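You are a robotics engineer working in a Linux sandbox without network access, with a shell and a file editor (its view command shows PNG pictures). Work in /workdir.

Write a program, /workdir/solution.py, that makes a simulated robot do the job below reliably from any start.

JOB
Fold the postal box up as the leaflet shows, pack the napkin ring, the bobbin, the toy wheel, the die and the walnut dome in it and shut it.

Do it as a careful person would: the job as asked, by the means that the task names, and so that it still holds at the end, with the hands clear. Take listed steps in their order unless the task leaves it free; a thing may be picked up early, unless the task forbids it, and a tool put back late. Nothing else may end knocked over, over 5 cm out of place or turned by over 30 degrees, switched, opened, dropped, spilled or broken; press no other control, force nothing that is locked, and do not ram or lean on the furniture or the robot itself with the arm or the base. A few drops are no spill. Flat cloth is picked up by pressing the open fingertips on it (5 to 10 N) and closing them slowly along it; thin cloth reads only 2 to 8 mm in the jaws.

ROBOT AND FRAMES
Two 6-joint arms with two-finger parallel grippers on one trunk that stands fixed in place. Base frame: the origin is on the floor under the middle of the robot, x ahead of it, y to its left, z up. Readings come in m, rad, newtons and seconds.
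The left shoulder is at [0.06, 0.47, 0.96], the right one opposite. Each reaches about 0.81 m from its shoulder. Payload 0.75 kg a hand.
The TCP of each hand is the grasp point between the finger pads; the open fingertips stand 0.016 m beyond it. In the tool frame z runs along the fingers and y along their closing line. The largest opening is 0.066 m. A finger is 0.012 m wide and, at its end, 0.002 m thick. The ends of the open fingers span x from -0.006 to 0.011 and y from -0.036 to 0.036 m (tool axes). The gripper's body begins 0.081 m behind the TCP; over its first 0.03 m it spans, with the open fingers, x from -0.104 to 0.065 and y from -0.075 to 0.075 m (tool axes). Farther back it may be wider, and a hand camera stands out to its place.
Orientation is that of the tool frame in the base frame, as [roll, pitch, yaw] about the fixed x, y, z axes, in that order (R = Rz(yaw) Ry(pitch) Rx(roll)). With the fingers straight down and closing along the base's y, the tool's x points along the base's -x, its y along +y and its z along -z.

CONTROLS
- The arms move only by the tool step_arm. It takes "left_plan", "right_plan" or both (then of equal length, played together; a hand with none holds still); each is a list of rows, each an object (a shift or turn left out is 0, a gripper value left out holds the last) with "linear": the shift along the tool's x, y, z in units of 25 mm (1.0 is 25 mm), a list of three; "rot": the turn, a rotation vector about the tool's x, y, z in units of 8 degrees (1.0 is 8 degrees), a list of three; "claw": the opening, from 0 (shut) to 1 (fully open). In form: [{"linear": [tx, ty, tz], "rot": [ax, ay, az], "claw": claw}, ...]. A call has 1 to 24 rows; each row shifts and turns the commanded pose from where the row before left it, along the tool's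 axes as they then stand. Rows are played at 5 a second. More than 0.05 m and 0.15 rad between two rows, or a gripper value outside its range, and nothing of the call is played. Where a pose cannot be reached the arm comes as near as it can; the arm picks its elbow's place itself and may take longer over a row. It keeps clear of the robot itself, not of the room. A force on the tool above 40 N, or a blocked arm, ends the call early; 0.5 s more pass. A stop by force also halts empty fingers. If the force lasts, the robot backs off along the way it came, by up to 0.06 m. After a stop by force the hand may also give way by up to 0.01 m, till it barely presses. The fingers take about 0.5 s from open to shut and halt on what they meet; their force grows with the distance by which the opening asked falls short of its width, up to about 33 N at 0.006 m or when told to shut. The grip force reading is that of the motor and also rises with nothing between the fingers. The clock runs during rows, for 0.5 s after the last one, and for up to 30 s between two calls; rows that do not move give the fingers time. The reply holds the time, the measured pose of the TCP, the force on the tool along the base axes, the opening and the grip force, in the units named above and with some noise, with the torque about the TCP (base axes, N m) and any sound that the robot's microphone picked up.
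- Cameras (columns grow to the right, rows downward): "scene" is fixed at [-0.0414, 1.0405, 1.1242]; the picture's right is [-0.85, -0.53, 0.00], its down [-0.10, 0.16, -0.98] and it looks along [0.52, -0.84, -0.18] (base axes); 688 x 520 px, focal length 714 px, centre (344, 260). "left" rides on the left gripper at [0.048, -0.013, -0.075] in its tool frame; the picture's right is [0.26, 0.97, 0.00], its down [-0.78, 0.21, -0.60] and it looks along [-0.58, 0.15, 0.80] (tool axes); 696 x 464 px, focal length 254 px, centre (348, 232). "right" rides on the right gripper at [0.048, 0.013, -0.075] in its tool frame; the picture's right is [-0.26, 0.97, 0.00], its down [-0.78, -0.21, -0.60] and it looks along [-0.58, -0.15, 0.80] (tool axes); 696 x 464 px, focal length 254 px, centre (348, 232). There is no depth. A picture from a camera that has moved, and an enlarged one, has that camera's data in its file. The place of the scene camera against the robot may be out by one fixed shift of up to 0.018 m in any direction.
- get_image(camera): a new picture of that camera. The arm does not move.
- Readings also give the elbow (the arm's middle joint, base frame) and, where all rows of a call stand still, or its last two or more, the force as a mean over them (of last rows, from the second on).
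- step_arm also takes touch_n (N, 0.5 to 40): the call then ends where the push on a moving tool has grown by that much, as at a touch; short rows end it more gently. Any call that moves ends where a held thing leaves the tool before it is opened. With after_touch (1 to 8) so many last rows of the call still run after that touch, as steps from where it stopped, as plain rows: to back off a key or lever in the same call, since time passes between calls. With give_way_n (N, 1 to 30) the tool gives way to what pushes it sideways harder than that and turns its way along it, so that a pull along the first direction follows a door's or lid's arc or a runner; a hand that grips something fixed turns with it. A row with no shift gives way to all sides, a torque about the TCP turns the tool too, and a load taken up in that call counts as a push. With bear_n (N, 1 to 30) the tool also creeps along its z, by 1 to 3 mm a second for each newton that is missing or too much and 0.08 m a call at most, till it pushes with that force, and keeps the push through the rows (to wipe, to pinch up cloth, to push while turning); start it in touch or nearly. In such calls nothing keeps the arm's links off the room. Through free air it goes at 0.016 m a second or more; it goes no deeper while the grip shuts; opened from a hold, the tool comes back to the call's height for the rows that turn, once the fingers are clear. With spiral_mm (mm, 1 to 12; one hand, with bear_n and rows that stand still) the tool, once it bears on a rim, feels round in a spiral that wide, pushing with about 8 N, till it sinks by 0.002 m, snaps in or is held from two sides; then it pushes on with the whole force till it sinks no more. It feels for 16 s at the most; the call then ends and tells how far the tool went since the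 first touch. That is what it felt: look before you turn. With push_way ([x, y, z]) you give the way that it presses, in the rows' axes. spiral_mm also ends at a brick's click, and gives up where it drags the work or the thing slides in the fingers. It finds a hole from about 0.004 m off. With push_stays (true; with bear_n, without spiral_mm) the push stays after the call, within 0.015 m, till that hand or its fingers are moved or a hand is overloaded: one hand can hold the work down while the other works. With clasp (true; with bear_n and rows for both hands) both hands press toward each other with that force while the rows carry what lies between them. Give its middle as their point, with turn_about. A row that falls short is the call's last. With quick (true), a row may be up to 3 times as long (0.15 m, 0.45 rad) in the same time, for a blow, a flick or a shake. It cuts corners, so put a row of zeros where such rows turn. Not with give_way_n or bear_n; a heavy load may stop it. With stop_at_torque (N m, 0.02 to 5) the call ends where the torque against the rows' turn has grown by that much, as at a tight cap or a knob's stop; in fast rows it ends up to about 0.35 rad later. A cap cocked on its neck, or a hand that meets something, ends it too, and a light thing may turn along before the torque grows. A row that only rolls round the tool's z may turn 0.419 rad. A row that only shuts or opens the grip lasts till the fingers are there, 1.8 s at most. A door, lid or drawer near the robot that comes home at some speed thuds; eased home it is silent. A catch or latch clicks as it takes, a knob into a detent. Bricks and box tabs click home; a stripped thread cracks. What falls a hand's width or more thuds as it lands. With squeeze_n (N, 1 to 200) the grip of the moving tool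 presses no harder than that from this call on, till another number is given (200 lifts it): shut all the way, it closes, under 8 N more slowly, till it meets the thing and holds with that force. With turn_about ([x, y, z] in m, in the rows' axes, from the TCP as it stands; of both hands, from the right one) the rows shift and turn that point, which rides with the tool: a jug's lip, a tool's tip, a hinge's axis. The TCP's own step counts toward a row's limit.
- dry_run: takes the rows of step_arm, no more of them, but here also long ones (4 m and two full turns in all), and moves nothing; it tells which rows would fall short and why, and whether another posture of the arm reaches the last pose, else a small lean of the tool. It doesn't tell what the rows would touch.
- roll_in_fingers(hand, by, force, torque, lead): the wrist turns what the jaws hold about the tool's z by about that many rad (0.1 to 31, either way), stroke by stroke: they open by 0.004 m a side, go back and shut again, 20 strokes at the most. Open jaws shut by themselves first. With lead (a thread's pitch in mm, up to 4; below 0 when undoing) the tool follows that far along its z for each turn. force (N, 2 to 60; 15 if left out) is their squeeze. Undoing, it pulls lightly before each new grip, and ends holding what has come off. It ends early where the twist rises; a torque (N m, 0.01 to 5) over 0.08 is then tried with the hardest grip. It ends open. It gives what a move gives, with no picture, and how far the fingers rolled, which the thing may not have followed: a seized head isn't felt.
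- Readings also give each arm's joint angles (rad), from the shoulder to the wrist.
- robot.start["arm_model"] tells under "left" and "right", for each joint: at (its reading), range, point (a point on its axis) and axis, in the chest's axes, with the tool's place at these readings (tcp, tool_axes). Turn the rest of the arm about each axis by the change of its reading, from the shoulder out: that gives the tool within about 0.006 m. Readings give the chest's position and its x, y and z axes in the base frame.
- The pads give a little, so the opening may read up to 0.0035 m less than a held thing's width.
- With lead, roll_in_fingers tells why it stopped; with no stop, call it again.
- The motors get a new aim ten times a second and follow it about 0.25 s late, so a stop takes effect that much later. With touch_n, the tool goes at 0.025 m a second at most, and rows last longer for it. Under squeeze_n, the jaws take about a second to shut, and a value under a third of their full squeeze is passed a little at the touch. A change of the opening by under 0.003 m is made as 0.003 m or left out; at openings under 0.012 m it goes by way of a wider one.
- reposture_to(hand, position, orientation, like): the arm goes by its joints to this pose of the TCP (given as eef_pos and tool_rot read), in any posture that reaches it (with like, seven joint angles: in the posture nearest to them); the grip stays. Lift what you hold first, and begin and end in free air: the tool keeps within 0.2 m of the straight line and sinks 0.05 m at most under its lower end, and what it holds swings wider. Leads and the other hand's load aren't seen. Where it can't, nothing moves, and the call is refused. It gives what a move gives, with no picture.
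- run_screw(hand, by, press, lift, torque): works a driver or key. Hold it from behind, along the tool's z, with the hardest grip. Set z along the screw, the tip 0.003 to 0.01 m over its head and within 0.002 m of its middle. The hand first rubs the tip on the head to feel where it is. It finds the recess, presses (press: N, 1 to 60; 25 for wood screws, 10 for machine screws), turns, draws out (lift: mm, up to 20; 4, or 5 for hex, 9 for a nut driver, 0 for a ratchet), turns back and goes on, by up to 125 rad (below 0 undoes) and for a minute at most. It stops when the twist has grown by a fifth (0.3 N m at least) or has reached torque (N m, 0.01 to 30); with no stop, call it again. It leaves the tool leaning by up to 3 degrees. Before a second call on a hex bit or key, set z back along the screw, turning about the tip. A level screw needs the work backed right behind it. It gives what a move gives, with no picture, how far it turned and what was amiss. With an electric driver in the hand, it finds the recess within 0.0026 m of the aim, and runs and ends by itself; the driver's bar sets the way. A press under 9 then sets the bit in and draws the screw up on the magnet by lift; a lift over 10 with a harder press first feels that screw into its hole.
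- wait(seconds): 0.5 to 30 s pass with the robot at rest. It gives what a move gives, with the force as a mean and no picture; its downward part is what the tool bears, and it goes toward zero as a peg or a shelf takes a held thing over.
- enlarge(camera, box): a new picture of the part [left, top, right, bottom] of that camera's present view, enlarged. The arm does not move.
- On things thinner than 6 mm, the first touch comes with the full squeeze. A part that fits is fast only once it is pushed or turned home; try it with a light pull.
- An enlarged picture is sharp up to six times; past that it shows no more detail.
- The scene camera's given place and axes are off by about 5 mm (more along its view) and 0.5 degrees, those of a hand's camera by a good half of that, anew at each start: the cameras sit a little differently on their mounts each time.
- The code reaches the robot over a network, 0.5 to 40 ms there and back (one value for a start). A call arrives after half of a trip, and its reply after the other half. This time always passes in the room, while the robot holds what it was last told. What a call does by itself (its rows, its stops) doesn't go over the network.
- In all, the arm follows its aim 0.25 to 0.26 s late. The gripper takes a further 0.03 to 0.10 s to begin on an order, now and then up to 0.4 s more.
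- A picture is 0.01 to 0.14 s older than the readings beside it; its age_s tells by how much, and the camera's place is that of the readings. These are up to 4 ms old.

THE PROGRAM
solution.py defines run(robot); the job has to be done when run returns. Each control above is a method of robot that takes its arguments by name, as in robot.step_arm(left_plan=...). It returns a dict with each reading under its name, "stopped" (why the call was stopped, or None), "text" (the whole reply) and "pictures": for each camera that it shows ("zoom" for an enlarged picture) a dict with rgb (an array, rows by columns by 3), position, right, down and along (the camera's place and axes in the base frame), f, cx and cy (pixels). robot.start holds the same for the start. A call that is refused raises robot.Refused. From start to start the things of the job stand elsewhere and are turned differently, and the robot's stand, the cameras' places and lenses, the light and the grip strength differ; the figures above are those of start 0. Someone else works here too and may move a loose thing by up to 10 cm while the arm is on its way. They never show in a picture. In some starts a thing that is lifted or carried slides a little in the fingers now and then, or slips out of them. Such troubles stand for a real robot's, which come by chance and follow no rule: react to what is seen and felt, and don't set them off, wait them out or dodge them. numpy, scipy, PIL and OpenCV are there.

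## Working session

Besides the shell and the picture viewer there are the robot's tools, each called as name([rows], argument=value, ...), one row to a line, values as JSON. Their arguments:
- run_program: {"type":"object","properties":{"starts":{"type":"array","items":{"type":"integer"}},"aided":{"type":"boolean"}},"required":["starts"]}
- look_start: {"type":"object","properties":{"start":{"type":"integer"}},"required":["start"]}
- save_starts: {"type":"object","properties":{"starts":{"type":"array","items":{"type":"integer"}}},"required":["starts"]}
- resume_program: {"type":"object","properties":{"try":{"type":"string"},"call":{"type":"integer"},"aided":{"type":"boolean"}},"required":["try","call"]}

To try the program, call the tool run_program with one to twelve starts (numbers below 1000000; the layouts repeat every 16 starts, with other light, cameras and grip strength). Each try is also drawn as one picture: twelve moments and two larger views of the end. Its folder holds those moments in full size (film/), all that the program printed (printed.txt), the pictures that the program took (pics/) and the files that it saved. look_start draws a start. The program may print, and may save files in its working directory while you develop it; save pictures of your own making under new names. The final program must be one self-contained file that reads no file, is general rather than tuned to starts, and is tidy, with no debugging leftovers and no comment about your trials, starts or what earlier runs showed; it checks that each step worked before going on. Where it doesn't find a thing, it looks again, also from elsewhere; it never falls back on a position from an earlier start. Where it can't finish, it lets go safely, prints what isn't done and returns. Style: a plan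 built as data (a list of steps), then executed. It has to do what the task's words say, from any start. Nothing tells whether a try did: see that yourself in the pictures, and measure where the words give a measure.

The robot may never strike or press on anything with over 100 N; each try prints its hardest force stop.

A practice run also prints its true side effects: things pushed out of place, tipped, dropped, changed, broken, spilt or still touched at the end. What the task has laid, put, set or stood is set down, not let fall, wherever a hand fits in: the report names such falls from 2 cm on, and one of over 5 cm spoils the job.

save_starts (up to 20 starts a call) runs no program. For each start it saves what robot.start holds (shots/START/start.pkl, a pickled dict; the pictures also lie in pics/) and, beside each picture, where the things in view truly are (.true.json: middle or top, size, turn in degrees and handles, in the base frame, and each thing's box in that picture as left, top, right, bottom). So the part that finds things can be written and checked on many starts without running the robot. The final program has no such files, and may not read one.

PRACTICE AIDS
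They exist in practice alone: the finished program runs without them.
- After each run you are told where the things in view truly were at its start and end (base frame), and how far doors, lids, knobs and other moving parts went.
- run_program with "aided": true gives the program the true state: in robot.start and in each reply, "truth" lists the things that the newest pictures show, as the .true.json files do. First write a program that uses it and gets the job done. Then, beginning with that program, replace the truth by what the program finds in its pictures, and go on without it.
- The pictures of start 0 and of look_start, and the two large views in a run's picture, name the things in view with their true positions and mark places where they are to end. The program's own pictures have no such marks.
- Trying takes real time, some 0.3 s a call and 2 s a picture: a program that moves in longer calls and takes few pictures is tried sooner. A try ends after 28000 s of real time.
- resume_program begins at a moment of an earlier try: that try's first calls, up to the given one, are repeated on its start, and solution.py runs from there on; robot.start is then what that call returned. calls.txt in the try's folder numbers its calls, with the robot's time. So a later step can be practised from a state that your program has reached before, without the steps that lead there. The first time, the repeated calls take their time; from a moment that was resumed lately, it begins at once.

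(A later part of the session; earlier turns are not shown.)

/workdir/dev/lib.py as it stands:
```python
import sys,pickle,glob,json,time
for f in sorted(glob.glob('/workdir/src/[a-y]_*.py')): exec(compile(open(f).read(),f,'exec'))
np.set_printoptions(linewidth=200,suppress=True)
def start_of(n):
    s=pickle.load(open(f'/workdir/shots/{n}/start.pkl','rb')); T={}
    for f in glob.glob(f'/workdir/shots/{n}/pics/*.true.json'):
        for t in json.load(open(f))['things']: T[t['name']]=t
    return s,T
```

```bash
cd /workdir && sed -n 425,537p runs/115_start40/out.txt | cut -c1-260
```

```text
MARK 792 1491s 1048s  [21] lift the lid
  route from [0.371 0.333] 47 -> here right cost 0.27 score 0.70 {'grip': (0, 1, 12), 'top': 50} 
  797 look l n 70 good 0.89 dx [ 1.3 -3.  -0.8] err [2.3 2.1] 0.4 
 803 pin: l tips [-54.1 1.1 1.3] [-55.4 -1. 2.2] lag [-0.2 -0.1 1.5] F [ 0. 2. 22.] w 2.6/4.0 sq 0
  804 look r n 86 good 0.98 dx [-0.9  1.3 -0.2] err [2.  2.9] 0.4 {'lid flap': (56, 56)}
 807 grip: r tips [-298.9 -0. 14.7] [-300.3 -0. 13.7] lag [-1. 0. 0.1] F [-4. -0. 2.] w 1.7/0.0 sq 33
 808 lid 30: r tips [-267.6 1.3 115. ] [-269.6 1.3 114.9] lag [ 3.2 -1.3 3.5] F [ 2. 1. -4.] w 2.0/0.0 sq 33
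 809 lid 50: r tips [-215.3 1.4 172.1] [-217.2 1.4 172.7] lag [ 1.5 -1.4 -0.3] F [-2. 1. -6.] w 2.0/0.0 sq 33
 810 lid 17: r tips [-287.1 0.2 78. ] [-288.7 0.2 77.5] lag [ 0.1 -0.2 -3.1] F [ 1. 2. -1.] w 1.7/0.0 sq 32
  doubt 6.2  816 look r n 344 good 0.90 dx [-1.7 -2.6  0.1] err [4.4 4.3] 0.2 {'back wall': (11, None), 'lid': (1, None), 'lid flap': (53, 56)}
MARK 816 1534s 1073s  [22] raise the back wall
  route from [0.373 0.33 ] 47 -> here right cost 0.36 score 0.95 {'figures': (1, 28, 34)} 
   T 821 {lid: -1, back wall: 12}
  821 spot die 0.63 moved [ 2.2 -0.7] err [-0.2 -2.5] {'wal': 12.6, 'die': 9.4, 'bob': 20.4, 'toy': 10.6, 'nap': 24.6}
 824 took die: r tips [-373.8 -120.1 7.5] [-402. -126.5 7.4] lag [-0.8 0.1 1.7] F [0. 0. 1.] w 29.0/0.0 sq 16
 830 left die: r tips [-408.5 -110.8 72.2] [-431.6 -67.4 71.9] lag [-3.2 -1.5 -1.8] F [-1. -0. -3.] w 49.2/49.0 sq 0
  route from [0.373 0.33 ] 47 -> here right cost 0.36 score 0.95 {'figures': (1, 28, 34)} 
   T 836 {die: (0.275, -0.359, 0.755, 0)}
  836 look l n 54 good 0.85 dx [ 0.3 -0.7 -0.5] err [3.9 4.6] 0.3 
 842 pin: l tips [26.9 1.8 1.9] [25.7 -0.3 2.9] lag [-1.2 -0.7 0.9] F [-0. 6. 16.] w 2.6/4.0 sq 0
 844 swing [49. 6.]: r tips [-208.5 5.3 135.2] [-208.5 -0.6 132.1] lag [ 2.5 -1.1 2.3] F [-5. -0. 1.] w 6.6/6.0 sq 0
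 845 swing [88. 11.]: r tips [-74.4 2.8 171.3] [-74.4 -3. 168.2] lag [1.8 1.4 4.1] F [-6. 1. 0.] w 6.6/6.0 sq 0
   T 850 {right back ear: 88, box: (0.495, 0.022, 49.0, 0)}
  doubt 4.1  850 look r n 431 good 0.85 dx [-12.6   6.5   0.2] err [3.9 6.6] 0.0 {'back wall': (30, None), 'lid': (2, None)}
MARK 850 1613s 1115s  [23] pack the napkin ring
  route from [0.38  0.325] 49 -> [0.279 0.303] 56 left cost 0.00 score 0.45 {} 
   T 854 {left back ear: 88, back wall: 32}
  854 look l n 68 good 0.90 dx [1.7 0.9 0.1] err [3.6 5.1] 0.0 
 859 drag: l tips [-47.6 15.1 3.1] [-104.3 12.  3. ] lag [-7.3 0.1 -0.3] F [ 5. -9. 14.] w 56.8/56.0 sq 0
 860 drag: l tips [-114.1 34.4 3. ] [-170.1 28.  3.9] lag [10.3 -3.5 -0.7] F [4. 6. 6.] w 56.4/56.0 sq 0
   T 863 {right side: 88, left side: 88, back wall: 16, box: (0.425, -0.014, 55.0, 0)}
  doubt 0.8  863 look: no fit
  doubt 1.0  865 look: no fit
   T 870 {lid: -2}
  doubt 1.0  870 look: no fit
  doubt 1.3  875 look: no fit
Trying to pack the napkin ring: the box can't be made out.
  doubt 0.7  877 look: no fit
  doubt 1.0  879 look l n 123 good 0.97 dx [ 28.7 -37.3  -0.1] err [1. 7.] 0.4 
  883 look r n 90 good 0.98 dx [0.1 2.  0.1] err [1.8 6. ] 0.6 
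  items toy 2.5 0.91 [ 1.7 -2.5] wal 3.0 0.89 [2.2 0.5] bob 6.6 0.74 [1.2 2. ] nap 7.1 0.77 [ 3.2 -0.5]
  886 look r n 130 good 0.45 UNSOUND dx [-0.7  1.4  0.2] err [2.3 5.9] 0.7 
  items toy 2.5 0.91 [ 1.7 -2.5] wal 3.0 0.89 [2.2 0.5] bob 6.6 0.74 [1.2 2. ] nap 7.1 0.77 [ 3.2 -0.5] die 9.1 0.82 [ 0.7 -1.5]
  route from [0.302 0.301] 56 -> here left cost 0.00 score 0.33 {} 
  890 spot napkin ring 0.92 moved [ 0.7 -2.2] err [ 3.9 -2.7] {'wal': 18.0, 'die': 14.1, 'bob': 16.5, 'toy': 16.7, 'nap': 3.1}
 893 took napkin ring: r tips [ 55.8 -228.2 8.3] [ 38.6 -264.3 8.3] lag [-2.8 -0.2 -0.5] F [-3. 2. 2.] w 39.9/0.0 sq 16
   T 896 {napkin ring: (0.424, -0.058, 0.817, 1)}
  896 look: no fit
 900 left napkin ring: r tips [ -9.4 -22.8 71.8] [-69.4 -27.3 71.7] lag [0.6 1.1 0.2] F [-1. 0. -2.] w 60.1/59.9 sq 0
   T 901 {napkin ring: (0.425, -0.057, 0.757, 0)}
  901 packed napkin ring 0.89
MARK 901 1711s 1169s  [24] pack the bobbin
  route from [0.302 0.301] 56 -> here left cost 0.00 score 0.45 {} 
  906 spot bobbin 0.93 moved [ 0.  -6.7] err [ 1.2 -4.7] {'wal': 16.5, 'die': 14.0, 'bob': 2.1, 'toy': 17.5}
 909 took bobbin: l tips [ 205.9 -129.6 20.7] [ 175.4 -140.2 20.7] lag [ 0.2 0.4 -1.6] F [0. 1. 1.] w 32.3/0.0 sq 16
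   T 912 {bobbin: (0.42, -0.009, 0.814, 0)}
  912 look: no fit
 916 left bobbin: l tips [17. 11.8 80.9] [-24.5 8.6 80.9] lag [-0. -0.1 1.3] F [-2. -5. -3.] w 41.6/41.3 sq 0
   T 917 {napkin ring: (0.424, -0.062, 0.757, 0), bobbin: (0.421, -0.012, 0.759, 0)}
  917 packed bobbin 0.70
MARK 917 1746s 1186s  [25] pack the toy wheel
  route from [0.302 0.301] 56 -> here left cost 0.00 score 0.51 {} 
  922 spot toy wheel 0.94 moved [ 0.8 -2.2] err [ 2.5 -4.7] {'wal': 7.2, 'die': 4.5, 'toy': 1.5}
 925 took toy wheel: r tips [ -16.7 -229.4 5. ] [ -56.2 -232.5 4.9] lag [-0.5 0.4 1. ] F [-3. 1. 1.] w 39.6/0.0 sq 16
   T 928 {toy wheel: (0.37, -0.022, 0.816, 0)}
  928 look: no fit
 932 left toy wheel: r tips [-11.6 37.6 69.6] [-59.6 46.5 69.7] lag [-0.9 0. 1.1] F [-0. 1. -2.] w 48.8/48.6 sq 0
   T 933 {toy wheel: (0.372, -0.018, 0.753, 0)}
  933 packed toy wheel 0.80
MARK 933 1779s 1203s  [26] pack the die
  route from [0.302 0.301] 56 -> here left cost 0.00 score 1.16 {} 
  938 spot die 0.93 moved [ 0. -3.] err [ 0.7 -4.5] {'wal': 14.3, 'die': 5.0}
 941 took die: r tips [-367.5 -88.2 9.3] [-381. -62.2 9.2] lag [ 0.3 0.2 -0.6] F [ 1. -0. 2.] w 29.4/0.0 sq 16
   T 945 {die: (0.469, -0.006, 0.819, 2)}
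  945 look r n 65 good 1.00 dx [0.6 1.2 0.3] err [2.  5.3] 0.5 
 949 left die: r tips [34.4 -7.8 74.6] [ 25.7 -56.2 74.7] lag [-1.7 -1.3 2.1] F [ 9. -0. -2.] w 49.2/49.0 sq 0
   T 950 {die: (0.469, -0.007, 0.758, 0)}
  950 packed die 0.75
MARK 950 1815s 1221s  [27] pack the walnut dome
  route from [0.302 0.302] 56 -> here left cost 0.00 score 1.04 {} 
  955 spot walnut dome 0.86 moved [ 0.  -2.3] err [ 2.  -1.1] {'wal': 3.8}
 958 took walnut dome: r tips [ 18.7 -150.  4.9] [ 11.3 -188.2 4.9] lag [-1. 1.7 0.9] F [-3. 1. 1.] w 38.9/0.0 sq 16
   T 961 {walnut dome: (0.415, 0.03, 0.817, 0)}
  961 look r n 70 good 1.00 dx [0.1 0.2 0.2] err [2.  5.2] 0.6 
 965 left walnut dome: r tips [ 6.1 46.5 72.1] [50.6 8.2 72.4] lag [-2. -0.2 -1.5] F [ 8. 0. -2.] w 58.7/58.9 sq 0
   T 966 {walnut dome: (0.416, 0.032, 0.757, 0)}
  966 packed walnut dome 0.73
MARK 966 1845s 1235s  [28] shut the lid
  route from [0.302 0.302] 56 -> here right cost 0.36 score 0.96 {'figures': (1, 28, 32)} 
  971 look: no fit
 977 pin: l tips [86.2 1.7 41.4] [81.2 1.7 44.5] lag [-0.4 -1.6 4.1] F [ 2. 7. 20.] w 5.9/4.0 sq 5
 980 swing [74. 9.]: r tips [-124.9 2.6 171.4] [-125. -2.3 168.8] lag [2.4 1. 2.2] F [-4. 2. 0.] w 5.6/6.0 sq 0
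 981 swing [88. 48.]: r tips [-38.7 1.6 96.3] [-38.7 -3.3 93.6] lag [-1. 2. -1.4] F [ 1. -0. 1.] w 5.6/6.0 sq 0
 983 level: r tips [-29. 3.1 68.4] [-29. -1.8 65.8] lag [-1. 0.5 0.4] F [-3. 1. 1.] w 5.6/6.0 sq 0
   T 985 {back wall: 15}
  985 look l n 58 good 1.00 dx [ 2.1  1.6 -0. ] err [1.9 2.6] 0.3 {'lid': (9, None), 'lid flap': (54, None)}
 987 on lid: l tips [100.6 0.3 80.1] [48.4 0.5 85. ] lag [ 0.1 -0.4 2.2] F [-0. -2. 1.] w 52.5/52.0 sq 0
 995 braced: r tips [-89.9 0. 30.5] [-134.3 9.6 4.1] lag [-2.5 0.1 -3.2] F [10. -2. 22.] w 52.5/56.0 sq 0
 996 tuck 13: l tips [83.5 3.5 74.7] [31.2 3.6 79.8] lag [ 1.8 -3.4 2.8] F [1. 5. 1.] w 52.5/52.0 sq 0
 997 tuck 5: l tips [67.4 2.3 73.5] [15.2 2.8 79.1] lag [10.1 -2.5 1.5] F [ 1. 9. -1.] w 52.5/52.0 sq 0
 998 tuck -2: l tips [57.8 2.7 73. ] [ 5.6 3.4 78.9] lag [12.9 -3. -0.2] F [2. 7. 0.] w 52.5/52.0 sq 0
 999 tuck -5: l tips [57.5 2.2 71.9] [ 5.4 2.9 77.8] lag [10.3 -2.4 0. ] F [2. 7. 1.] w 52.5/52.0 sq 0
 1002 tucked: l tips [66.3 -0.7 72. ] [14. -0.6 77.2] lag [1.8 0.7 0.2] F [1. 3. 0.] w 52.5/52.0 sq 0
 1007 entered: l tips [71. 3. 48.2] [20. 2.9 60.7] lag [-0.4 -2.8 2. ] F [1. 6. 1.] w 52.5/52.0 sq 0
 1008 clear: l tips [86.4 4.3 63.6] [20.6 4.5 57.8] lag [-0.7 -4.2 4.8] F [2. 8. 0.] w 66.0/66.0 sq 0
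 1013 home: l tips [88.2 3.3 47. ] [22.6 3.5 39.7] lag [-1. -3.2 7.4] F [1. 5. 0.] w 66.0/66.0 sq 0
 1016 off: l tips [87.9 5.7 63.9] [22.3 6.2 56.8] lag [ 0. -2.7 3. ] F [-0. -0. -2.] w 66.0/66.0 sq 0
   T 1020 {back wall: 0, lid: 0, box: (0.427, -0.011, 55.0, 0), napkin ring: (0.426, -0.059, 0.757, 0), bobbin: (0.424, -0.009, 0.759, 0), toy wheel: (0.374, -0.015, 0.753, 0), die: (0.472, -0.004, 0.758, 0), walnut dome: (0.418, 0.035, 0.757, 0)}
  doubt 7.5  1020 look l n 381 good 0.90 dx [-4.2  3.8 -0.2] err [ 4.6 -0.4] 0.1 {'back wall': (0, 0), 'lid': (0, 0)}
   T 1023 {lid flap: 55}
  doubt 9.6  1023 look l n 254 good 0.91 dx [ 0.6 -0.9 -0.5] err [ 3.8 -0.2] 0.1 {'back wall': (0, 0), 'lid': (1, 0)}
MARK 1023 1948s 1288s  [29] press the lid home
MARK 1023 1948s 1288s  [30] end
```

```bash
cd /workdir && cat dev/at.py dev/lg.py | head -80; ls runs/115_start40 | head -50 | tr '\n' ' '; ls runs/115_start40/pics | tail -40 | tr '\n' ' '; sed -n 848,866p runs/115_start40/calls.txt | cut -c1-200
```

```text
"""a world as it was at a mark"""
from shots import *
import lib
def at_mark(run,n):
    w=World(_R); d,arms,last,true,k=pickle.load(open(glob.glob(f'/workdir/runs/{run}*/mark{n}.pkl')[0],'rb'))
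    w.x[:]=d.pop('x'); w.__dict__.update(d)
    for h,a in w.arms.items():
        a.__dict__.update(arms[h]); a.view=View(_S['pictures'][h]); a.view.hidden=grown(finger_mask(a.view,a,OPEN),12)
    return w,k,true
from shots import _R,_S
def at_call(run,mark,n):
    """a world at a mark, with the arms as they stood after call n"""
    w,k,true=at_mark(run,mark)
    for e in pickle.load(open(glob.glob(f'/workdir/runs/{run}*/log.pkl')[0],'rb')):
        if e['n']<=n:
            a=w.arms[e['h']]; a.q=np.array(e['r'][e['h']+'_joint angles'])[JOINTS]; a.goal=e['goal']; a.width=a.opening=e['r'][e['h']+'_grip_width']
    return w,k,true
import sys,pickle,glob; sys.path.insert(0,'/workdir/dev')
from lib import *
L=pickle.load(open(glob.glob(f'/workdir/runs/{sys.argv[1]}*/log.pkl')[0],'rb')); a,b=map(int,sys.argv[2:4])
np.set_printoptions(linewidth=200,suppress=True)
for e in L:
    if a<=e['n']<=b and (len(sys.argv)<5 or e['h'][0]==sys.argv[4]):
        h=e['h']; q=np.array(e['r'][h+'_joint angles'])[JOINTS]
        print(e['n'],h[0],e['by'][:6],e['rows'],'q',q.round(2),'miss',((e['goal']-q)*1e3).round().astype(int),'aim-q',((e['aim']-q)*1e3).round().astype(int),'s',e['sense'].round().astype(int),'b',(e['bias']*1e3).round().astype(int)[:3],'F',np.round(e['r'][h+'_force']).astype(int))
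calls.txt film film.png log.pkl mark102.pkl mark1023.pkl mark124.pkl mark165.pkl mark185.pkl mark205.pkl mark23.pkl mark234.pkl mark264.pkl mark336.pkl mark365.pkl mark390.pkl mark427.pkl mark465.pkl mark514.pkl mark568.pkl mark664.pkl mark729.pkl mark747.pkl mark770.pkl mark792.pkl mark81.pkl mark816.pkl mark850.pkl mark901.pkl mark917.pkl mark933.pkl mark950.pkl mark966.pkl out.txt p0004.png p0007.png p0009.png p0014.png p0016.png p0020.png p0023.png p0025.png p0037.png p0049.png p0059.png p0062.png p0081.png p0083.png p0102.png p0105.png 912_left.json 912_left.png 921_left.json 921_left.png 923_left.json 923_left.png 928_right.json 928_right.png 931_scene.json 931_scene.png 933_left.json 933_left.png 935_left.json 935_left.png 937_left.json 937_left.png 941_right.json 941_right.png 944_right.json 944_right.png 948_right.json 948_right.png 954_right.json 954_right.png 959_right.json 959_right.png 964_left.json 964_left.png 970_left.json 970_left.png 976_left.json 976_left.png 981_right.json 981_right.png 987_right.json 987_right.png 992_right.json 992_right.png 997_right.json 997_right.png 848 1609.7 s step_arm
849 1612.7 s step_arm
850 1612.7 s get_image
851 1618.1 s step_arm
852 1619.6 s step_arm
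853 1623.2 s step_arm
854 1623.2 s get_image
855 1625.0 s step_arm
856 1626.1 s step_arm
857 1626.8 s step_arm
858 1627.5 s step_arm
859 1629.4 s step_arm
860 1631.3 s step_arm
861 1633.4 s step_arm
862 1635.7 s step_arm
863 1635.7 s get_image
864 1638.5 s step_arm
865 1638.5 s get_image
866 1643.2 s step_arm
```

```bash
cd /workdir && cat src/e_space.py && cat dev/rig.py | sed -n 1,66p | cut -c1-260
```

```text
# ---------------------------------------------------------------- room for the arms
# A solid is (centre, axes, half sizes, radius of its upright corners).

HAND_BLOCKS = [((-20, 20), (-75, 75), (88, 125)),               # x, y and distance from the fingertips, mm: rail,
               ((20, 65), (-25, 25), (88, 125)),                # hand camera,
               ((-75, -20), (-35, 35), (100, 130)),             # bracket,
               ((-120, -75), (-30, 30), (110, 155)),            # its end
               ((-35, 35), (-35, 35), (125, 216))]              # and wrist


def block(low, high, R=np.eye(3), origin=np.zeros(3), corner=0.0):
    low, high = np.array(low, float), np.array(high, float)
    return origin + R @ (low + high) / 2, R, np.abs(high - low) / 2, corner


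def hand_points(step):
    grids = [np.meshgrid(*[np.linspace(a, b, int(np.ceil((b - a) / step)) + 1) for a, b in spans])
             for spans in HAND_BLOCKS]
    return (np.vstack([np.stack(g, -1).reshape(-1, 3) for g in grids]) * [1, 1, -1] + [0, 0, 16]) * MM


def finger_points(finger, heights):
    """Points round a shut finger (1 or -1 along the tool's y) at so many mm from its tip."""
    return np.array([(x, finger * y, 16 - h) for h in heights
                     for x in (max(-21, -2 - 0.36 * h), 2.7, min(18, 7.6 + 0.2 * h))
                     for y in (0.1 * h + 0.01, min(25, 2.7 + 0.43 * h))]) * MM


BODY, CORNERS = hand_points(22), hand_points(76)
FINGERS = np.vstack([finger_points(finger, range(0, 89, 8)) for finger in (1, -1)])
FINGER_CORNERS = [72 * s + 6 * h + k for s in (0, 1) for h in (0, 2, 4, 6, 8, 11) for k in (1, 5)]
ROBOT = [block((-0.3, -0.61, 0.78), (0.183, 0.61, 0.846))]
ROBOT += [block((-0.03, y - 0.09, 0.84), (0.15, y + 0.09, 0.93), corner=0.09) for y in (0.47, -0.47)]


def placed(pts, p, R):
    """Points of the tool frame at each of many tool poses."""
    return p[..., None, :] + pts @ np.swapaxes(R, -1, -2)


def fingers_at(p, R, opening):
    return placed(FINGERS + np.sign(FINGERS) * Y_ * np.asarray(opening)[..., None, None] / 2, p, R)


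def distance(pts, solids):
    """How far each point is from the nearest solid; below 0 inside one."""
    if pts.size > 60000:                                        # small batches stay in the processor's cache
        batches = np.array_split(pts.reshape(-1, 3), pts.size // 48000 + 1)
        return np.concatenate([distance(batch, solids) for batch in batches]).reshape(pts.shape[:-1])
    flat = np.ascontiguousarray(pts.reshape(-1, 3).T, "f4")
    least = np.ones(flat.shape[1], "f4")
    for centre, R, half, corner in solids:
        edge = np.float32(half - [corner, corner, 0])[:, None]
        x, y, z = np.abs(np.float32(R.T) @ flat - np.float32(centre @ R)[:, None]) - edge
        across = np.maximum(x, y)
        if corner:
            across = np.hypot(np.maximum(x, 0), np.maximum(y, 0)) + np.minimum(across, 0) - corner
        least = np.minimum(least, np.maximum(across, z))
    return least.reshape(pts.shape[:-1])


def hand_solids(p, R, opening):
    fingers = ((-21, 18), (-opening / MM / 2 - 22, opening / MM / 2 + 22), (30, 88))
    tips = ((-12, 13), (-opening / MM / 2 - 12, opening / MM / 2 + 12), (0, 30))
    return [block(*((np.array(spans).T * [1, 1, -1] + [0, 0, 16]) * MM), R, p)
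            for spans in [*HAND_BLOCKS, fingers, tips]]


def panel_solids(angles, thick, skip=()):
    """The panels that stand off the table, in the box frame."""
    solids = []
    for name, (R, t) in panel_frames(angles).items():
        poly = PANELS[name]["poly"]
        if name not in skip and (poly @ R[2, :2] + t[2]).max() > 6 * MM:
            solids.append(block((*poly.min(0), -thick), (*poly.max(0), thick), R, t))
    return solids


def link_points(hand, q, p, R):
    """Points along the middle of the forearm and the upper arm."""
    waist, lift = q[..., 0] * (-1 if hand == "left" else 1), q[..., 1]
    out = 0.06 * np.cos(lift) + 0.3 * np.sin(lift)
    elbow = np.stack([out * np.cos(waist), out * np.sin(waist), 0.3 * np.cos(lift) - 0.06 * np.sin(lift)], -1)
    wrist = p - 0.2 * R[..., 2] - shoulder(hand)
    pts = [elbow + (wrist - elbow) * t for t in np.linspace(0, 1, 7)] + [elbow * 0.8, elbow * 0.6]
    return shoulder(hand) + np.stack(pts, -2)


def lifted(q, lift):
    """A posture changed by as much of a lift as keeps the wrist clear of the waist's axis."""
    for share in (1, 0.75, 0.5, 0.25, 0):
        _, upper, elbow, *_ = higher = q + share * lift
        if 0.06 * np.cos(upper) + 0.3 * (np.sin(upper) + np.sin(upper + elbow)) > 0.15:
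            break
    return higher


def joint_margin(q):
    """How far a run of postures stays from the joints' ends and from where the arm is straight, rad."""
    low, high = np.array([-2.9, -1.6, 0.42, -2.9, 0.22, -2.95]), np.array([2.9, 1.15, 2.9, 2.9, 2.1, 2.95])
    margin = (np.minimum(q - low, high - q) * [1, 2, 1, 1, 1, 1]).min((-1, -2))
    leap = np.abs(np.diff(q, axis=-2)).max((-1, -2), initial=0)
    return np.where(leap < 2.2, np.nan_to_num(margin, nan=-1), -1)


def tool_at(at, along, closing, finger=0, opening=0.0):
    """The pose (p, R, opening) that puts a fingertip, or the point between the tips, at a place."""
    R = axes(np.array(along, float), np.array(closing, float))
    return np.array(at, float) - R @ (TIP + Y_ * finger * opening / 2), R, opening


def level(angle):
    return np.array([np.cos(angle), np.sin(angle), 0.0])


def leaning(angle, towards):
    """The direction of the fingers when the hand leans by an angle towards a level direction."""
    return -UP * np.cos(angle) - towards * np.sin(angle)


def raised(pose, by):
    return (pose[0] + UP * by, *pose[1:])


class Way:
    """One way to do a step: the poses that the hand passes (box frame), its cost and its own figures."""

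    def __init__(self, poses, cost, support=(), **figures):
        self.cost = cost
        self.support = np.array(support, float).reshape(-1, 3)  # points that need the table under them
        self.p, self.R, self.opening = (np.array(part) for part in zip(*poses))
        self.role = None                                        # which hand it is for: "left", "front" and so on
        self.helpers = []                                       # the other hand's tasks: its ways, which suit, and when
        fingers = fingers_at(self.p, self.R, self.opening)[:, FINGER_CORNERS]
        self.outline = np.vstack([*placed(CORNERS, self.p, self.R), *fingers]).astype("f4")
        self.last = np.vstack([placed(BODY[::3], self.p[-1], self.R[-1]), fingers[-1]]).astype("f4")
        self.__dict__.update(figures)

    def pose(self, k):
        return self.p[k], self.R[k], self.opening[k]

    def room(self, solids, for_fingers=()):
        """The least gap of the hand's body to the table and to solids, and of its fingers to others."""
        body, fingers = placed(BODY, self.p, self.R), fingers_at(self.p, self.R, self.opening)
        return min(body[..., 2].min() - 8 * MM, distance(body, solids).min(), distance(fingers, for_fingers).min())

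    def held_by(self, role, holders, during=slice(None), allowed=True):
        """Give the other hand a task, to be done in one of those ways that these poses keep clear of."""
        mine = [solid for k in np.arange(len(self.p))[during] for solid in hand_solids(*self.pose(k))]
        theirs = np.reshape([holder.last for holder in holders], (-1, *self.last.shape))
        near = cKDTree(self.p[during] - 0.1 * self.R[during, :, 2]).query(theirs[:, ::4])[0].min(1) < 0.19
        near[near] = distance(theirs[near], mine).min(1, initial=1) < 12 * MM
        self.role, self.helpers = role, [*self.helpers, (holders, np.flatnonzero(~near & allowed), during)]
        return self
from lib import *
import lib, traceback
from stand import room_from_truth
class Counted:
    """counts the robot's calls so that a try can be resumed at a mark"""
    def __init__(s,robot,n=0): s.r=robot; s.n=n; s.start=robot.start; s.Refused=robot.Refused; s.truth={}; s.clock=0
    def __getattr__(s,k):
        if k.startswith('_'): raise AttributeError(k)
        def call(**o):
            s.n+=1; r=getattr(s.r,k)(**o); s.clock=r.get('clock',s.clock)
            if r.get('pictures'): s.truth={t['name']:t for t in r.get('truth',[])}; TRUE.update(s.truth)
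            for l in r['text'].split('\n'):
                if re.search('(?i)sound|microphone|click|thud|crack',l): print('   SOUND',s.n,l[:100])
            if k=='step_arm' and 'w' in OPT:
                h='left' if 'left_plan' in o else 'right'; a=OPT['w'].arms[h]
                LOG.append(dict(n=s.n,h=h,aim=inverse(h,*a.command),goal=a.goal.copy(),sense=a.sense.copy(),bias=a.bias.copy(),trim=a.trim.copy(),boost=a.boost,rows=len(o[h+'_plan']),r={k:v for k,v in r.items() if k.startswith(h) or k in('stopped','clock')},by
            for key in r:
                if 'out of reach' in key: print('   CLIP',s.n,r[key][:100])
            if r.get('stopped'): print('   STOP',s.n,r['stopped'][:120])
            return r
        return call
LOG=[]; LAST={}; SHOTS=[]; TRUE={}; OPT=dict(level=1,sync=True,scene=False)
def tell(w):
    d={k[11:]:round(t['now']) for k,t in w.robot.truth.items() if 'now' in t}
    for k,t in w.robot.truth.items():
        if k=='postal box': d['box']=(*t['centre'][:2],(t['yaw']-90)%360,t['tilt'])
        if k in ITEMS: d[k]=(*t['centre'],t['tilt'])
    def differs(a,b): return a!=b if np.isscalar(a) or np.isscalar(b) else (np.abs(np.subtract(a,b))>([.0025,.0025,1.5 if a[2]>1 else .002,1.5])).any()
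    ch={k:v for k,v in d.items() if differs(LAST.get(k,0),v)}; LAST.update(ch)
    if ch: print('   T',w.robot.n,str(ch).replace("'",''))
_picture=World.picture
def picture(w,hand):
    pic=_picture(w,hand); n=w.robot.n
    cv2.imwrite(f'p{n:04d}.png',pic['rgb'][...,::-1])
    if hand=='scene': tell(w); return pic
    a=w.arms[hand]
    SHOTS.append(dict(n=n,hand=hand,pic={k:v for k,v in pic.items() if k!='rgb'},cam=w.camera(hand),x=w.x.copy(),P=w.P.copy(),angles=dict(w.angles),q=a.q.copy(),width=a.width,mount=a.mount,travel=a.travel,truth=dict(TRUE),shown=list(w.robot.truth),tag=sys._get
    tell(w); return pic
World.picture=picture
def true_angles(w): return {**w.angles,**{k[11:]:t['now']*DEG for k,t in TRUE.items() if 'now' in t and k[11:] in PANELS}}
def true_place(): t=TRUE['postal box']; return np.r_[t['centre'][:2],wrap((t['yaw']-90)*DEG)]
def scene_shot(w):
    pic=OPT['scenepic']; c,R=stated_camera(pic); t,B=box_frame(w.place)
    px,d=project(pic,c,R,t+B@(-.04,0,.06)); h=pic['f']*.17/d
    box=[int(max(0,px[0]-h*1.3)),int(max(0,px[1]-h)),int(min(688,px[0]+h*1.3)),int(min(520,px[1]+h))]
    z=w.robot.enlarge(camera='scene',box=box)['pictures']['zoom']; cv2.imwrite(f's{w.robot.n:04d}.png',z['rgb'][...,::-1]); tell(w)
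def note(w,arm,tag,level=1):
    if w is None: print('     ',tag,arm.force.round()); return
    t=[(w.point_in_box(arm.tip(f))/MM).round(1) for f in (1,-1)]; g=arm.pose(arm.goal); p=arm.pose()
    B=box_frame(w.place)[1]
    print(f'  {w.robot.n} {tag}: {arm.hand[0]} tips {t[0]} {t[1]} lag {((g[0]-p[0])@B/MM).round(1)} F {(arm.force@B).round()} w {arm.width/MM:.1f}/{arm.opening/MM:.1f} sq {arm.squeeze:.0f}'.replace('  ',' ').replace('  ',' '))
    if level>1 and OPT['level']>1:
        if OPT['scene']: scene_shot(w)
        else: w.picture(arm.hand)
def report(w,route):
    B=w.table[1]; f=lambda pl:f'{(pl[:2]@B[:2,:2]*[1,-1]).round(3)} {pl[2]/DEG:.0f}'
    pl,ways,ch,_,c=route[0]; way=ways[ch[0]]; way.hand=HANDS[ch[1]]
    print(f'  route from {f(w.place)} ->',f(pl) if (pl!=w.place).any() else 'here',way.hand,f'cost {way.cost:.2f} score {1.3-c**(1/3):.2f}',{k:v for k,v in way.__dict__.items() if k in('most','flip','tilt','grip','top','figures')},(way.jaws.flip,way.jaws.lean)
def seen(w,hand,fit,free):
    if SHOTS: SHOTS[-1]['free']=list(free)
    if fit is None: print(f'  {w.robot.n} look: no fit'); return
    ta=true_angles(w); x=w.x+fit['gain']@fit['x'][:6]; e=x[36:]-true_place() if TRUE else np.zeros(3)
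    print(f"  {w.robot.n} look {hand[0]} n {fit['count']} good {fit['good']:.2f}{'' if fit['sound'] else ' UNSOUND'} dx {(fit['x'][:3]/MM).round(1)} err {(e[:2]/MM).round(1)} {wrap(e[2])/DEG:.1f}",{k:(round(fit['angles'][k]/DEG),round(ta[k]/DEG) if 'postal box
def measure(w,hand,free,doubt):
    view=View(w.picture(hand)); print(f'  doubt {doubt:.1f}',end=''); return w.match(hand,view,free)
def note_room(found,angle,before,behind,ends,score,at,heading): print(f'  room angle {angle/DEG:.1f} before {before:.3f} behind {behind:.3f} ends {np.round(ends,2)} leaflet {score:.2f} {at.round(3)} {heading/DEG:.0f}')
```

```bash
cd /workdir && python dev/lg.py 115_start40 851 862; cd runs/115_start40; python - <<'E'
import cv2,numpy as np
ims=[cv2.imread(f'p{n:04d}.png') for n in (850,854,863,865)]
cv2.imwrite('/tmp/m.png',np.vstack([np.hstack(ims[:2]),np.hstack(ims[2:])]))
E
```

```text
851 r swing 19 q [ 0.06 -0.38  1.91  0.    1.62 -0.18] miss [ 2  1 -3  0 -1  7] aim-q [  0 -22 -14  -2   3   9] s [-1 -1 -1 -1  1  1] b [0 1 0] F [ 1  0 -3]
852 r swing 5 q [ 0.04 -0.44  1.9  -0.12  1.69  0.06] miss [ 2  4 -6  2  7 -2] aim-q [  0 -18 -17   0  11   0] s [-1 -1 -1 -1  1  1] b [0 1 0] F [ 0  1 -3]
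853 l swing 15 q [ 0.86  0.98  0.81 -0.05  1.11  0.13] miss [-4 -8 12  3 -9 -2] aim-q [ -2 -19   3   1  -7  -5] s [ 1  1 -1 -1  1 -1] b [ 0 -3  3] F [-3  3  2]
855 l move 6 q [ 0.86  1.06  0.83 -0.05  1.01  0.13] miss [ -2  -4   5  -2 -11   5] aim-q [ -1 -16   7  -2 -18   6] s [ 1  1  1 -1 -1  1] b [-1 -4  3] F [-1  1  0]
856 l move 3 q [ 0.86  1.07  0.83 -0.05  0.99  0.14] miss [-2 -2  4 -2 -2 -3] aim-q [ -1 -14   4  -3 -12  -1] s [ 1  1  0 -1 -1  1] b [-1 -3  2] F [-2  2  3]
857 l press 1 q [ 0.86  1.07  0.83 -0.05  0.98  0.14] miss [-2 -3  4  0  1 -3] aim-q [ -1 -14   6  -1  -9  -1] s [ 1  0  0 -1 -1  1] b [-1 -3  2] F [ 1 -1  4]
858 l press 1 q [ 0.86  1.07  0.84 -0.05  0.98  0.14] miss [-2 -2  1  2  3 -3] aim-q [-2  6 11  2 -4 -4] s [ 1  0  0 -1 -1  1] b [-1 -3  2] F [ 0 -2 12]
859 l press 7 q [ 0.94  1.04  0.89 -0.1   0.96  0.3 ] miss [ 13   7 -19   0  14  17] aim-q [29 10 -4 16 13 14] s [ 1 -1  1 -1 -1  1] b [-1 -2  2] F [11 -2 14]
860 l press 7 q [ 1.06  1.06  0.85 -0.12  1.01  0.48] miss [-11  -4  11 -24 -12   3] aim-q [ 13  -1 -15  -6   6   9] s [ 1  1 -1 -1  1  1] b [-1 -2  1] F [-2  7  6]
861 l move 8 q [ 1.06  0.96  0.78 -0.1   1.19  0.46] miss [  0 -20  23  -4 -17   0] aim-q [  2 -70  13  -1 -17  -3] s [ 1 -1 -1  1  1 -1] b [ 0 -2  1] F [ 0  0 -2]
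862 l swing 7 q [ 1.02  0.88  0.68 -0.16  1.51  0.9 ] miss [  2 -14  13  -5  -7   9] aim-q [ -1 -62   3  -7  -6  12] s [-1 -1 -1 -1  1  1] b [ 0 -1  1] F [-1  1 -2]
```

View /tmp/m.png

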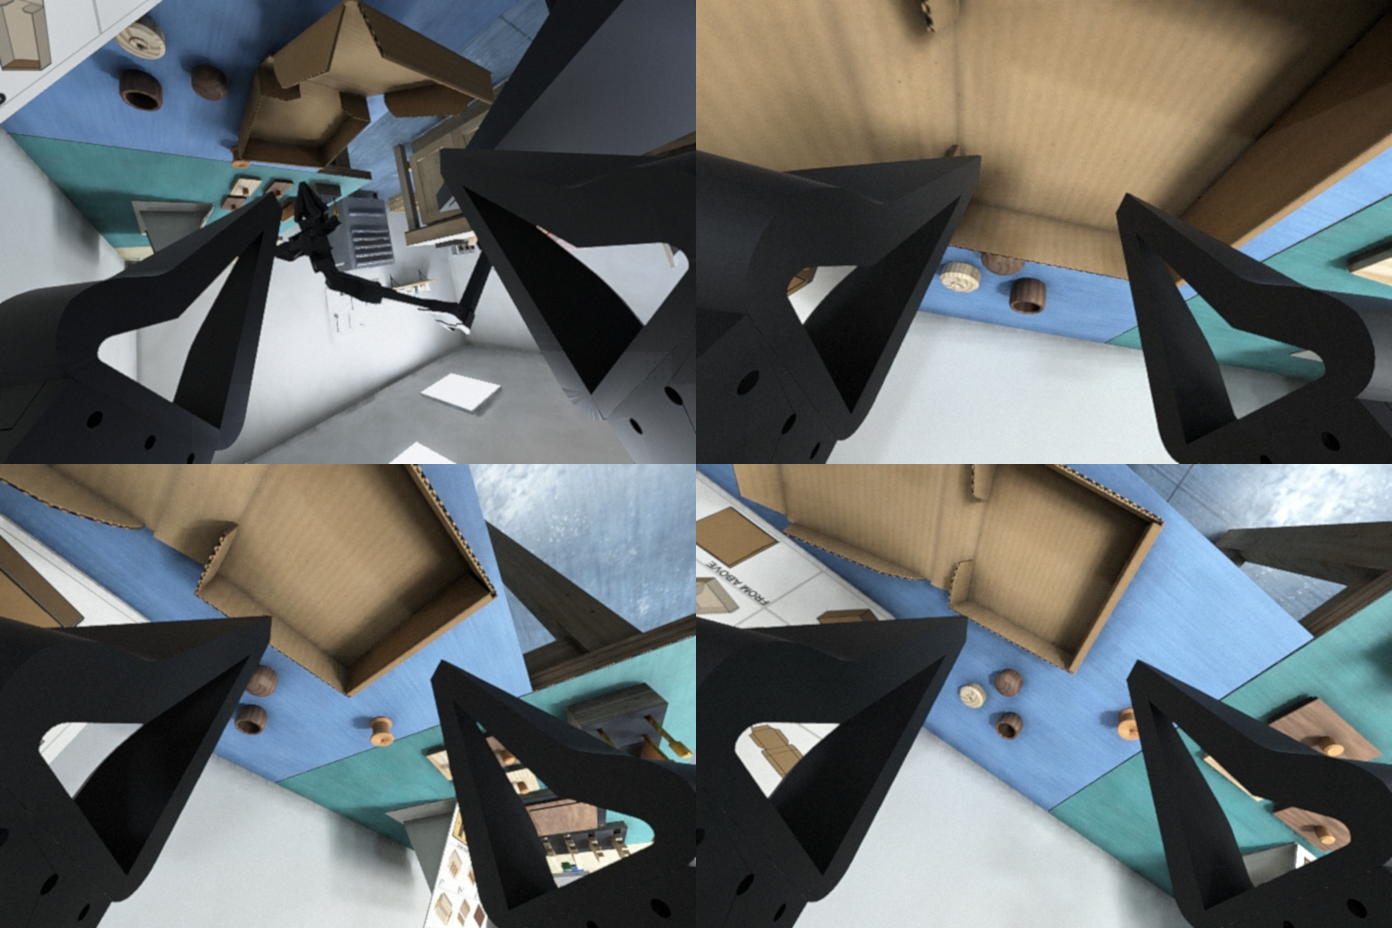

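```bash
cd /workdir && cat src/i_fold.py
```

```text
# ---------------------------------------------------------------- folding a panel with one hand
# One fingertip pins the card beside the crease while the other takes the panel's edge up and over.
# Figures here are in mm and degrees.

LEVERS = {"side": 43, "wing": 35, "flap": 34, "inner wall": 43.5}


def sin(degrees):
    return np.sin(degrees * DEG)


def cos(degrees):
    return np.cos(degrees * DEG)


def bend(angles, name):
    """How far a panel is folded. The inner wall's two creases count as one."""
    return (angles[name] + (name == "inner wall") * angles["wall top"]) / DEG


def bent(angles, name, degrees):
    if name == "inner wall":
        return {**angles, name: degrees * DEG / 2, "wall top": degrees * DEG / 2}
    return {**angles, name: degrees * DEG}


def springs_back(name, peak):
    """The angle that a panel comes to rest at after being folded so far."""
    return 0.585 * (peak - (28 if name == "inner wall" else 14)) + 3


def jaw_gap(length, angle, pin, tilt):
    """The opening at which the outer finger touches the panel, the inner tip being so far from the crease."""
    along, normal = np.array([cos(angle), sin(angle)]), np.array([sin(angle), -cos(angle)])
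    pts = np.r_[np.linspace(0, length, 200)[:, None] * along + 1.5 * normal, [length * along - 1.5 * normal]]
    across, up = ((pts - (-pin, 1.5)) @ [[cos(tilt), -sin(tilt)], [sin(tilt), cos(tilt)]]).T
    return np.max((across - np.tan(5.5 * DEG) * up)[up >= 0], initial=0)


def following(length, pin, start, first_tilt, tilt):
    """The panel's angle while its edge keeps its place on the tilting finger."""
    up = length * sin(start - first_tilt) + pin * (sin(tilt) - sin(first_tilt))
    return tilt + np.arcsin(np.clip(up / length, -1, 1)) / DEG


def prying(length, pin, start, first_tilt, most):
    """The tilts that lift the edge till closing the fingers can take over."""
    tilts = [first_tilt]
    while tilts[-1] < most and (len(tilts) < 3 or following(length, pin, start, first_tilt, tilts[-1]) - tilts[-1] < 38):
        tilts.append(min(most, tilts[-1] + min(1 + 0.25 * (tilts[-1] - first_tilt), 3)))
    return tilts[1:]


def rolling(length, pin, tilt, angle, end, most):
    """Pairs of tilt and panel angle that roll the panel over, so that the outer tip at last keeps its place on it."""
    def on_arc(a):
        return np.arctan2(lever * sin(a), pin + lever * cos(a)) / DEG

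    lever = np.clip(pin * sin(most), 0.6 * length, 0.77 * length)
    top = min(most, on_arc(np.arange(90, 180)).max())
    angles = np.linspace(angle, end, int(max((top - tilt) / 3.5, (end - angle) / 7)) + 2)[1:]
    ramp = tilt + (top - tilt) * np.minimum((angles - angle) / max(min(end, top + 70) - angle, 25), 1)
    return np.column_stack([np.where(angles > 125, np.minimum(ramp, on_arc(angles)), ramp), angles])


class Jaws:
    """Poses of a hand that closes across a crease. Places are given outwards and upwards from the crease."""

    def __init__(self, name, angles, along, flip, lean):
        two = name == "inner wall"
        at, self.out, self.up, self.axis = crease("wall top" if two else name, angles)
        self.at = at + (self.axis * along + self.out * 3.5 * two) * MM
        self.flip, self.lean = flip, lean

    def inner(self, tilt, opening, out, up=None):
        T = turn(self.axis * tilt * DEG)
        R = axes(T @ -self.up, self.flip * (T @ self.out)) @ turn(Y_ * self.lean * DEG)
        up = (1.5 + max(0, 2 * sin(tilt)) if up is None else up) + 4.8 * abs(sin(self.lean))
        return self.at + (self.out * out + self.up * up) * MM - R @ (TIP - Y_ * self.flip * opening * MM / 2), R, opening * MM

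    def outer(self, tilt, opening, out, up=-1.5):
        return self.inner(tilt, opening, out - opening * cos(tilt), up - opening * sin(tilt))

    def landed(self, world, arm):
        """The same jaws at the place along the crease where the hand has come down."""
        jaws = copy(self)
        jaws.at = self.at + self.axis * ((world.point_in_box(arm.tip()) - self.at) @ self.axis)
        return jaws

    def tip(self, world, arm, finger):
        """Where the inner (-1) or outer (1) fingertip is."""
        at = (world.point_in_box(arm.tip(finger * self.flip)) - self.at) / MM
        return at @ self.out, at @ self.up - 4.8 * abs(sin(self.lean))


class Fold:
    """One stroke, repeated if need be, that leaves a panel resting at no less than an angle."""

    tries = 8

    def __init__(self, name, least, aim, exact=False):
        self.name, self.least, self.aim, self.exact = name, least, aim, exact
        self.length = next(length for kind, length in LEVERS.items() if kind in name)
        self.what = f"fold the {name} to {least} degrees"
        self.panels = ["wall top"] * (name == "inner wall") + [name]
        self.stiff = exact and "side" in name                   # its ears meet the flat walls, so it needs a long lever
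        self.extra = 0.0                                        # what the last stroke fell short by
        self.harder = 0.0                                       # too light a pinch drops the edge, too hard slides the card

    def done(self, world):
        return bend(world.angles, self.name) >= self.least

    def result(self, angles):
        return self.left_at(angles, self.aim)

    def left_at(self, angles, degrees):
        """The card's angles after a stroke. The flat walls bend a side's ears back as it goes over."""
        ears = {NAMES[k]: -13 * DEG for k in CARRIED[self.name][1:] if self.stiff}
        return bent({**angles, **ears}, self.name, max(degrees, bend(angles, self.name)))

    def reach(self, start):
        """Where the outer tip passes the edge and comes down, the opening, the first tilt and the stroke's last angle."""
        passing = self.length * cos(start) + 4 + 2 * sin(start)
        out = passing - 4 * self.stiff
        opening = 66 if self.stiff else min(66, out + self.length + 2)
        end = 150 if self.stiff else 180 if opening - out > 0.85 * self.length else 135
        if self.exact:
            end = min(end, (self.aim + self.extra - springs_back(self.name, 0)) / 0.585 + 4)
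        return passing, out, opening, -np.arcsin(3 / opening) / DEG, end

    def ways(self, angles):
        start = bend(angles, self.name)
        passing, out, opening, first, end = self.reach(start)
        pin, ways = opening - out, []
        others = panel_solids(angles, 8 * MM, [NAMES[k] for k in CARRIED[self.name]])
        near = panel_solids(angles, 3 * MM, [NAMES[k] for k in CARRIED[self.name]] + ["wall top"])
        rims = edge_points(angles, ~np.isin(EDGE_PANEL, CARRIED[self.name]))[0]
        tilts = (44, 39, 34) if start < 50 else (40, 35, 30) if self.stiff else (35, 30)
        places = (0,) if "wall" in self.name else (0, 25, -25)
        for most, along, flip, lean in product(tilts, places, (1, -1), (0, 10, -10, 20, -20, 30, -30)):
            jaws = Jaws(self.name, angles, along, flip, lean)
            last = min(end, most + 90)
            poses = [jaws.outer(first, opening, passing, 60), jaws.outer(first, opening, out),
                     jaws.inner(most * 0.6, opening - 10, -pin), jaws.inner(most, jaw_gap(self.length, last, pin, most), -pin)]
            gap = min(distance(rims, hand_solids(*pose)[:len(HAND_BLOCKS)]).min() for pose in poses[1:]) / MM
            cost = (abs(lean) / 40) ** 2 + abs(along) / 250 + (tilts[0] - most) / 35 + max(0, 12 - gap) / 40
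            way = Way(poses, cost, [jaws.at, jaws.at - jaws.out * pin * MM], jaws=jaws, most=most)
            if gap > 6 and way.room(others, near) > 0:
                ways.append(way)
        return ways

    def do(self, world, way):
        arm, jaws, length = world.arms[way.hand], way.jaws, self.length
        passing, out, opening, tilt, end = self.reach(bend(world.angles, self.name))
        world.travel(arm.hand, world.to_base(jaws.outer(tilt, opening, passing, 60)))
        world.look(arm.hand, self.panels)
        start = angle = bend(world.angles, self.name)
        if self.done(world):
            return
        passing, out, opening, tilt, end = self.reach(start)
        landing = world.to_base((jaws.at + jaws.out * out * MM, np.eye(3)))[0]
        under = 4 * (start < 10 and distance(landing, [world.table]) > 14 * MM)     # beyond the table's edge
        tilt -= np.arcsin(under / opening) / DEG
        finger = -jaws.flip * (1 if under else 0.4)
        pose = world.to_base(jaws.outer(tilt, opening, out, -1.5 - under))
        arm.move([world.to_base(jaws.outer(tilt, opening, passing, 30)), raised(pose, 12 * MM)], free=True)
        arm.settle(*raised(pose, 9 * MM)[:2], tries=1)
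        arm.move([pose], step=3 * MM, rest=0)
        arm.bear(pose, 11, finger, (1,))
        jaws, opening = jaws.landed(world, arm), arm.width / MM
        pin = -jaws.tip(world, arm, -1)[0]
        note(world, arm, "touch")
        pose, arm.opening = world.to_base(jaws.inner(tilt, opening, -pin)), arm.width
        if start - tilt < 38:
            pose = world.to_base(jaws.inner(tilt, min(opening - 3.1, jaw_gap(length, start, pin, tilt) + 1), -pin))
            arm.press([pose], 11, finger, squeeze_n=8)
            arm.boost = min(arm.boost, 3)
        arm.bear(pose, 26 if start - tilt < 38 else 20, finger, (0.8, 1))
        note(world, arm, "down")
        pin = -jaws.tip(world, arm, -1)[0]
        inner = -pin
        if start - tilt < 38:
            tilt, angle, pin, inner = self.pry(world, arm, jaws, start, tilt, pin, way.most)
        if angle - tilt > 33:
            tilt, angle = self.roll(world, arm, jaws, tilt, angle, pin, inner, end, way.most)
        opening, inner = min(66, arm.width / MM + 8), jaws.tip(world, arm, -1)[0]
        arm.opening = arm.width + MM
        arm.press([world.to_base(jaws.inner(tilt, opening, inner))], 12, -jaws.flip)
        arm.move([world.to_base(jaws.inner(tilt, opening, inner, 10)), world.to_base(jaws.inner(0, 66, inner, 60))],
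                 step=10 * MM, spin=5 * DEG)
        world.angles = self.left_at(world.angles, springs_back(self.name, angle))
        world.disturbed()
        was = world.to_base((jaws.at, np.eye(3)))[0]
        world.inspect(arm.hand, self.panels)
        if bend(world.angles, self.name) < 5:
            slid = (world.point_in_box(was) - jaws.at) @ jaws.out > 3 * MM
            self.harder = -2 if slid or self.harder > 4 else self.harder + 2.5
        if start > 50:
            self.extra = np.clip(self.extra + self.aim - bend(world.angles, self.name), 0, 12)

    def pry(self, world, arm, jaws, start, first, pin, most):
        """Pinch the edge lightly and tilt the hand about the inner tip."""
        def gap(t):
            return jaw_gap(self.length, following(self.length, pin, start, first, t), pin, t)

        squeeze, tilt = 17 + max(43 - self.length, 0) / 4 + self.harder * (start < 5) - 0.3 * (start - first), first
        arm.grip((gap(first) - 10) * MM, squeeze_n=squeeze)
        for _ in range(3):
            if arm.squeeze < 0.6 * squeeze:
                arm.grip(arm.opening)
        inner, inwards = jaws.tip(world, arm, -1)[0], -box_frame(world.place)[1] @ jaws.out
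        pin += np.clip(arm.width / MM - gap(first) + 1.5, -8, 0)
        tilts = prying(self.length, pin, start, first, most)
        for part in np.array_split(tilts, max(1, len(tilts) // 3)):
            off = arm.width / MM - gap(tilt)
            shut = min(arm.opening, (gap(part[-1]) + off - 6) * MM)
            shut = arm.opening if arm.opening - shut < 0.1 * MM else min(shut, arm.opening - 3.1 * MM)
            arm.play([(arm.joints_for(*world.to_base(jaws.inner(t, gap(t) + off, inner))[:2]), shut, 28, -jaws.flip,
                       inwards * np.interp(t - first, (0, 3, 8, 28), (0, 6, 6, 4))) for t in part],
                     squeeze_n=max(4, squeeze - 0.5 * max(0, part.mean() - 8)))
            arm.adapt(28)
            tilt = part[-1]
            note(world, arm, f"pry {tilt:.0f} {gap(tilt) + off:.1f}", 2)
            lost = arm.width / MM - gap(tilt) - off
            if lost < -3 and arm.squeeze > 7 and arm.width > arm.opening + 2 * MM:      # the card has slid, but is still held
                pin, squeeze = pin + lost, squeeze - 3
            elif lost < -4:
                break
        return tilt, following(self.length, pin, start, first, tilt), pin, inner

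    def roll(self, world, arm, jaws, tilt, angle, pin, inner, end, most):
        """Close the fingers to take the panel over, then let it come back slowly."""
        def at(t, a, tight=1.5):
            gap = min(66, jaw_gap(self.length, a, pin, t))
            return *world.to_base(jaws.inner(t, gap - tight / 2, inner))[:2], max(gap - tight, 0) * MM

        angles = np.arange(angle, max(end, angle + 1))
        angle = angles[np.argmin([abs(jaw_gap(self.length, a, pin, tilt) - arm.width / MM) for a in angles])]
        arm.opening, path, passed = arm.width, rolling(self.length, pin, tilt, angle, max(end, angle + 1), most), []
        for part in np.array_split(path, (len(path) + 3) // 4):
            arm.press([at(*step) for step in part], 21 if part[-1][1] < 162 else 13, -jaws.flip, squeeze_n=12, spin=5 * DEG)
            passed += list(part)
            note(world, arm, f"roll {part[-1][0]:.0f} {part[-1][1]:.0f} {arm.opening / MM:.1f}", 2)
            if arm.width - arm.opening > 5 * MM:
                break
        peak, arm.opening = passed[-1][1], arm.width
        if self.stiff and peak > 140:
            peak = self.crush(world, arm, jaws, passed[-1][0])
        loose = max(max(t for t, _ in passed) + 35, springs_back(self.name, peak) + 8)
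        back = [step for step in passed[::-1] if step[1] > loose][1::2]
        back.append((back[-1][0] if back else passed[-1][0], min(loose, peak)))
        arm.boost = min(arm.boost, 2)
        arm.press([at(*step, 0) for step in back], 15, -jaws.flip, spin=6 * DEG, step=8 * MM)
        return back[-1][0], peak

    def crush(self, world, arm, jaws, tilt):
        """Bear on the panel with the outer fingertip alone. Gives the angle that it goes to."""
        out, up = jaws.tip(world, arm, 1)
        pose = world.to_base(jaws.outer(tilt - 12, arm.width / MM, out - 1.5, up - 3))
        arm.boost = 0.0
        for force in (20, 25 + self.extra / 3, 28 + self.extra / 3, 28 + self.extra / 3):
            if arm.force[2] < 28:
                arm.press([pose], force, jaws.flip, squeeze_n=22, spin=6.5 * DEG)
                arm.boost = min(arm.boost, 3)
                note(world, arm, "crush")
        out, up = jaws.tip(world, arm, 1)
        return np.arctan2(up - 3, out) / DEG
```

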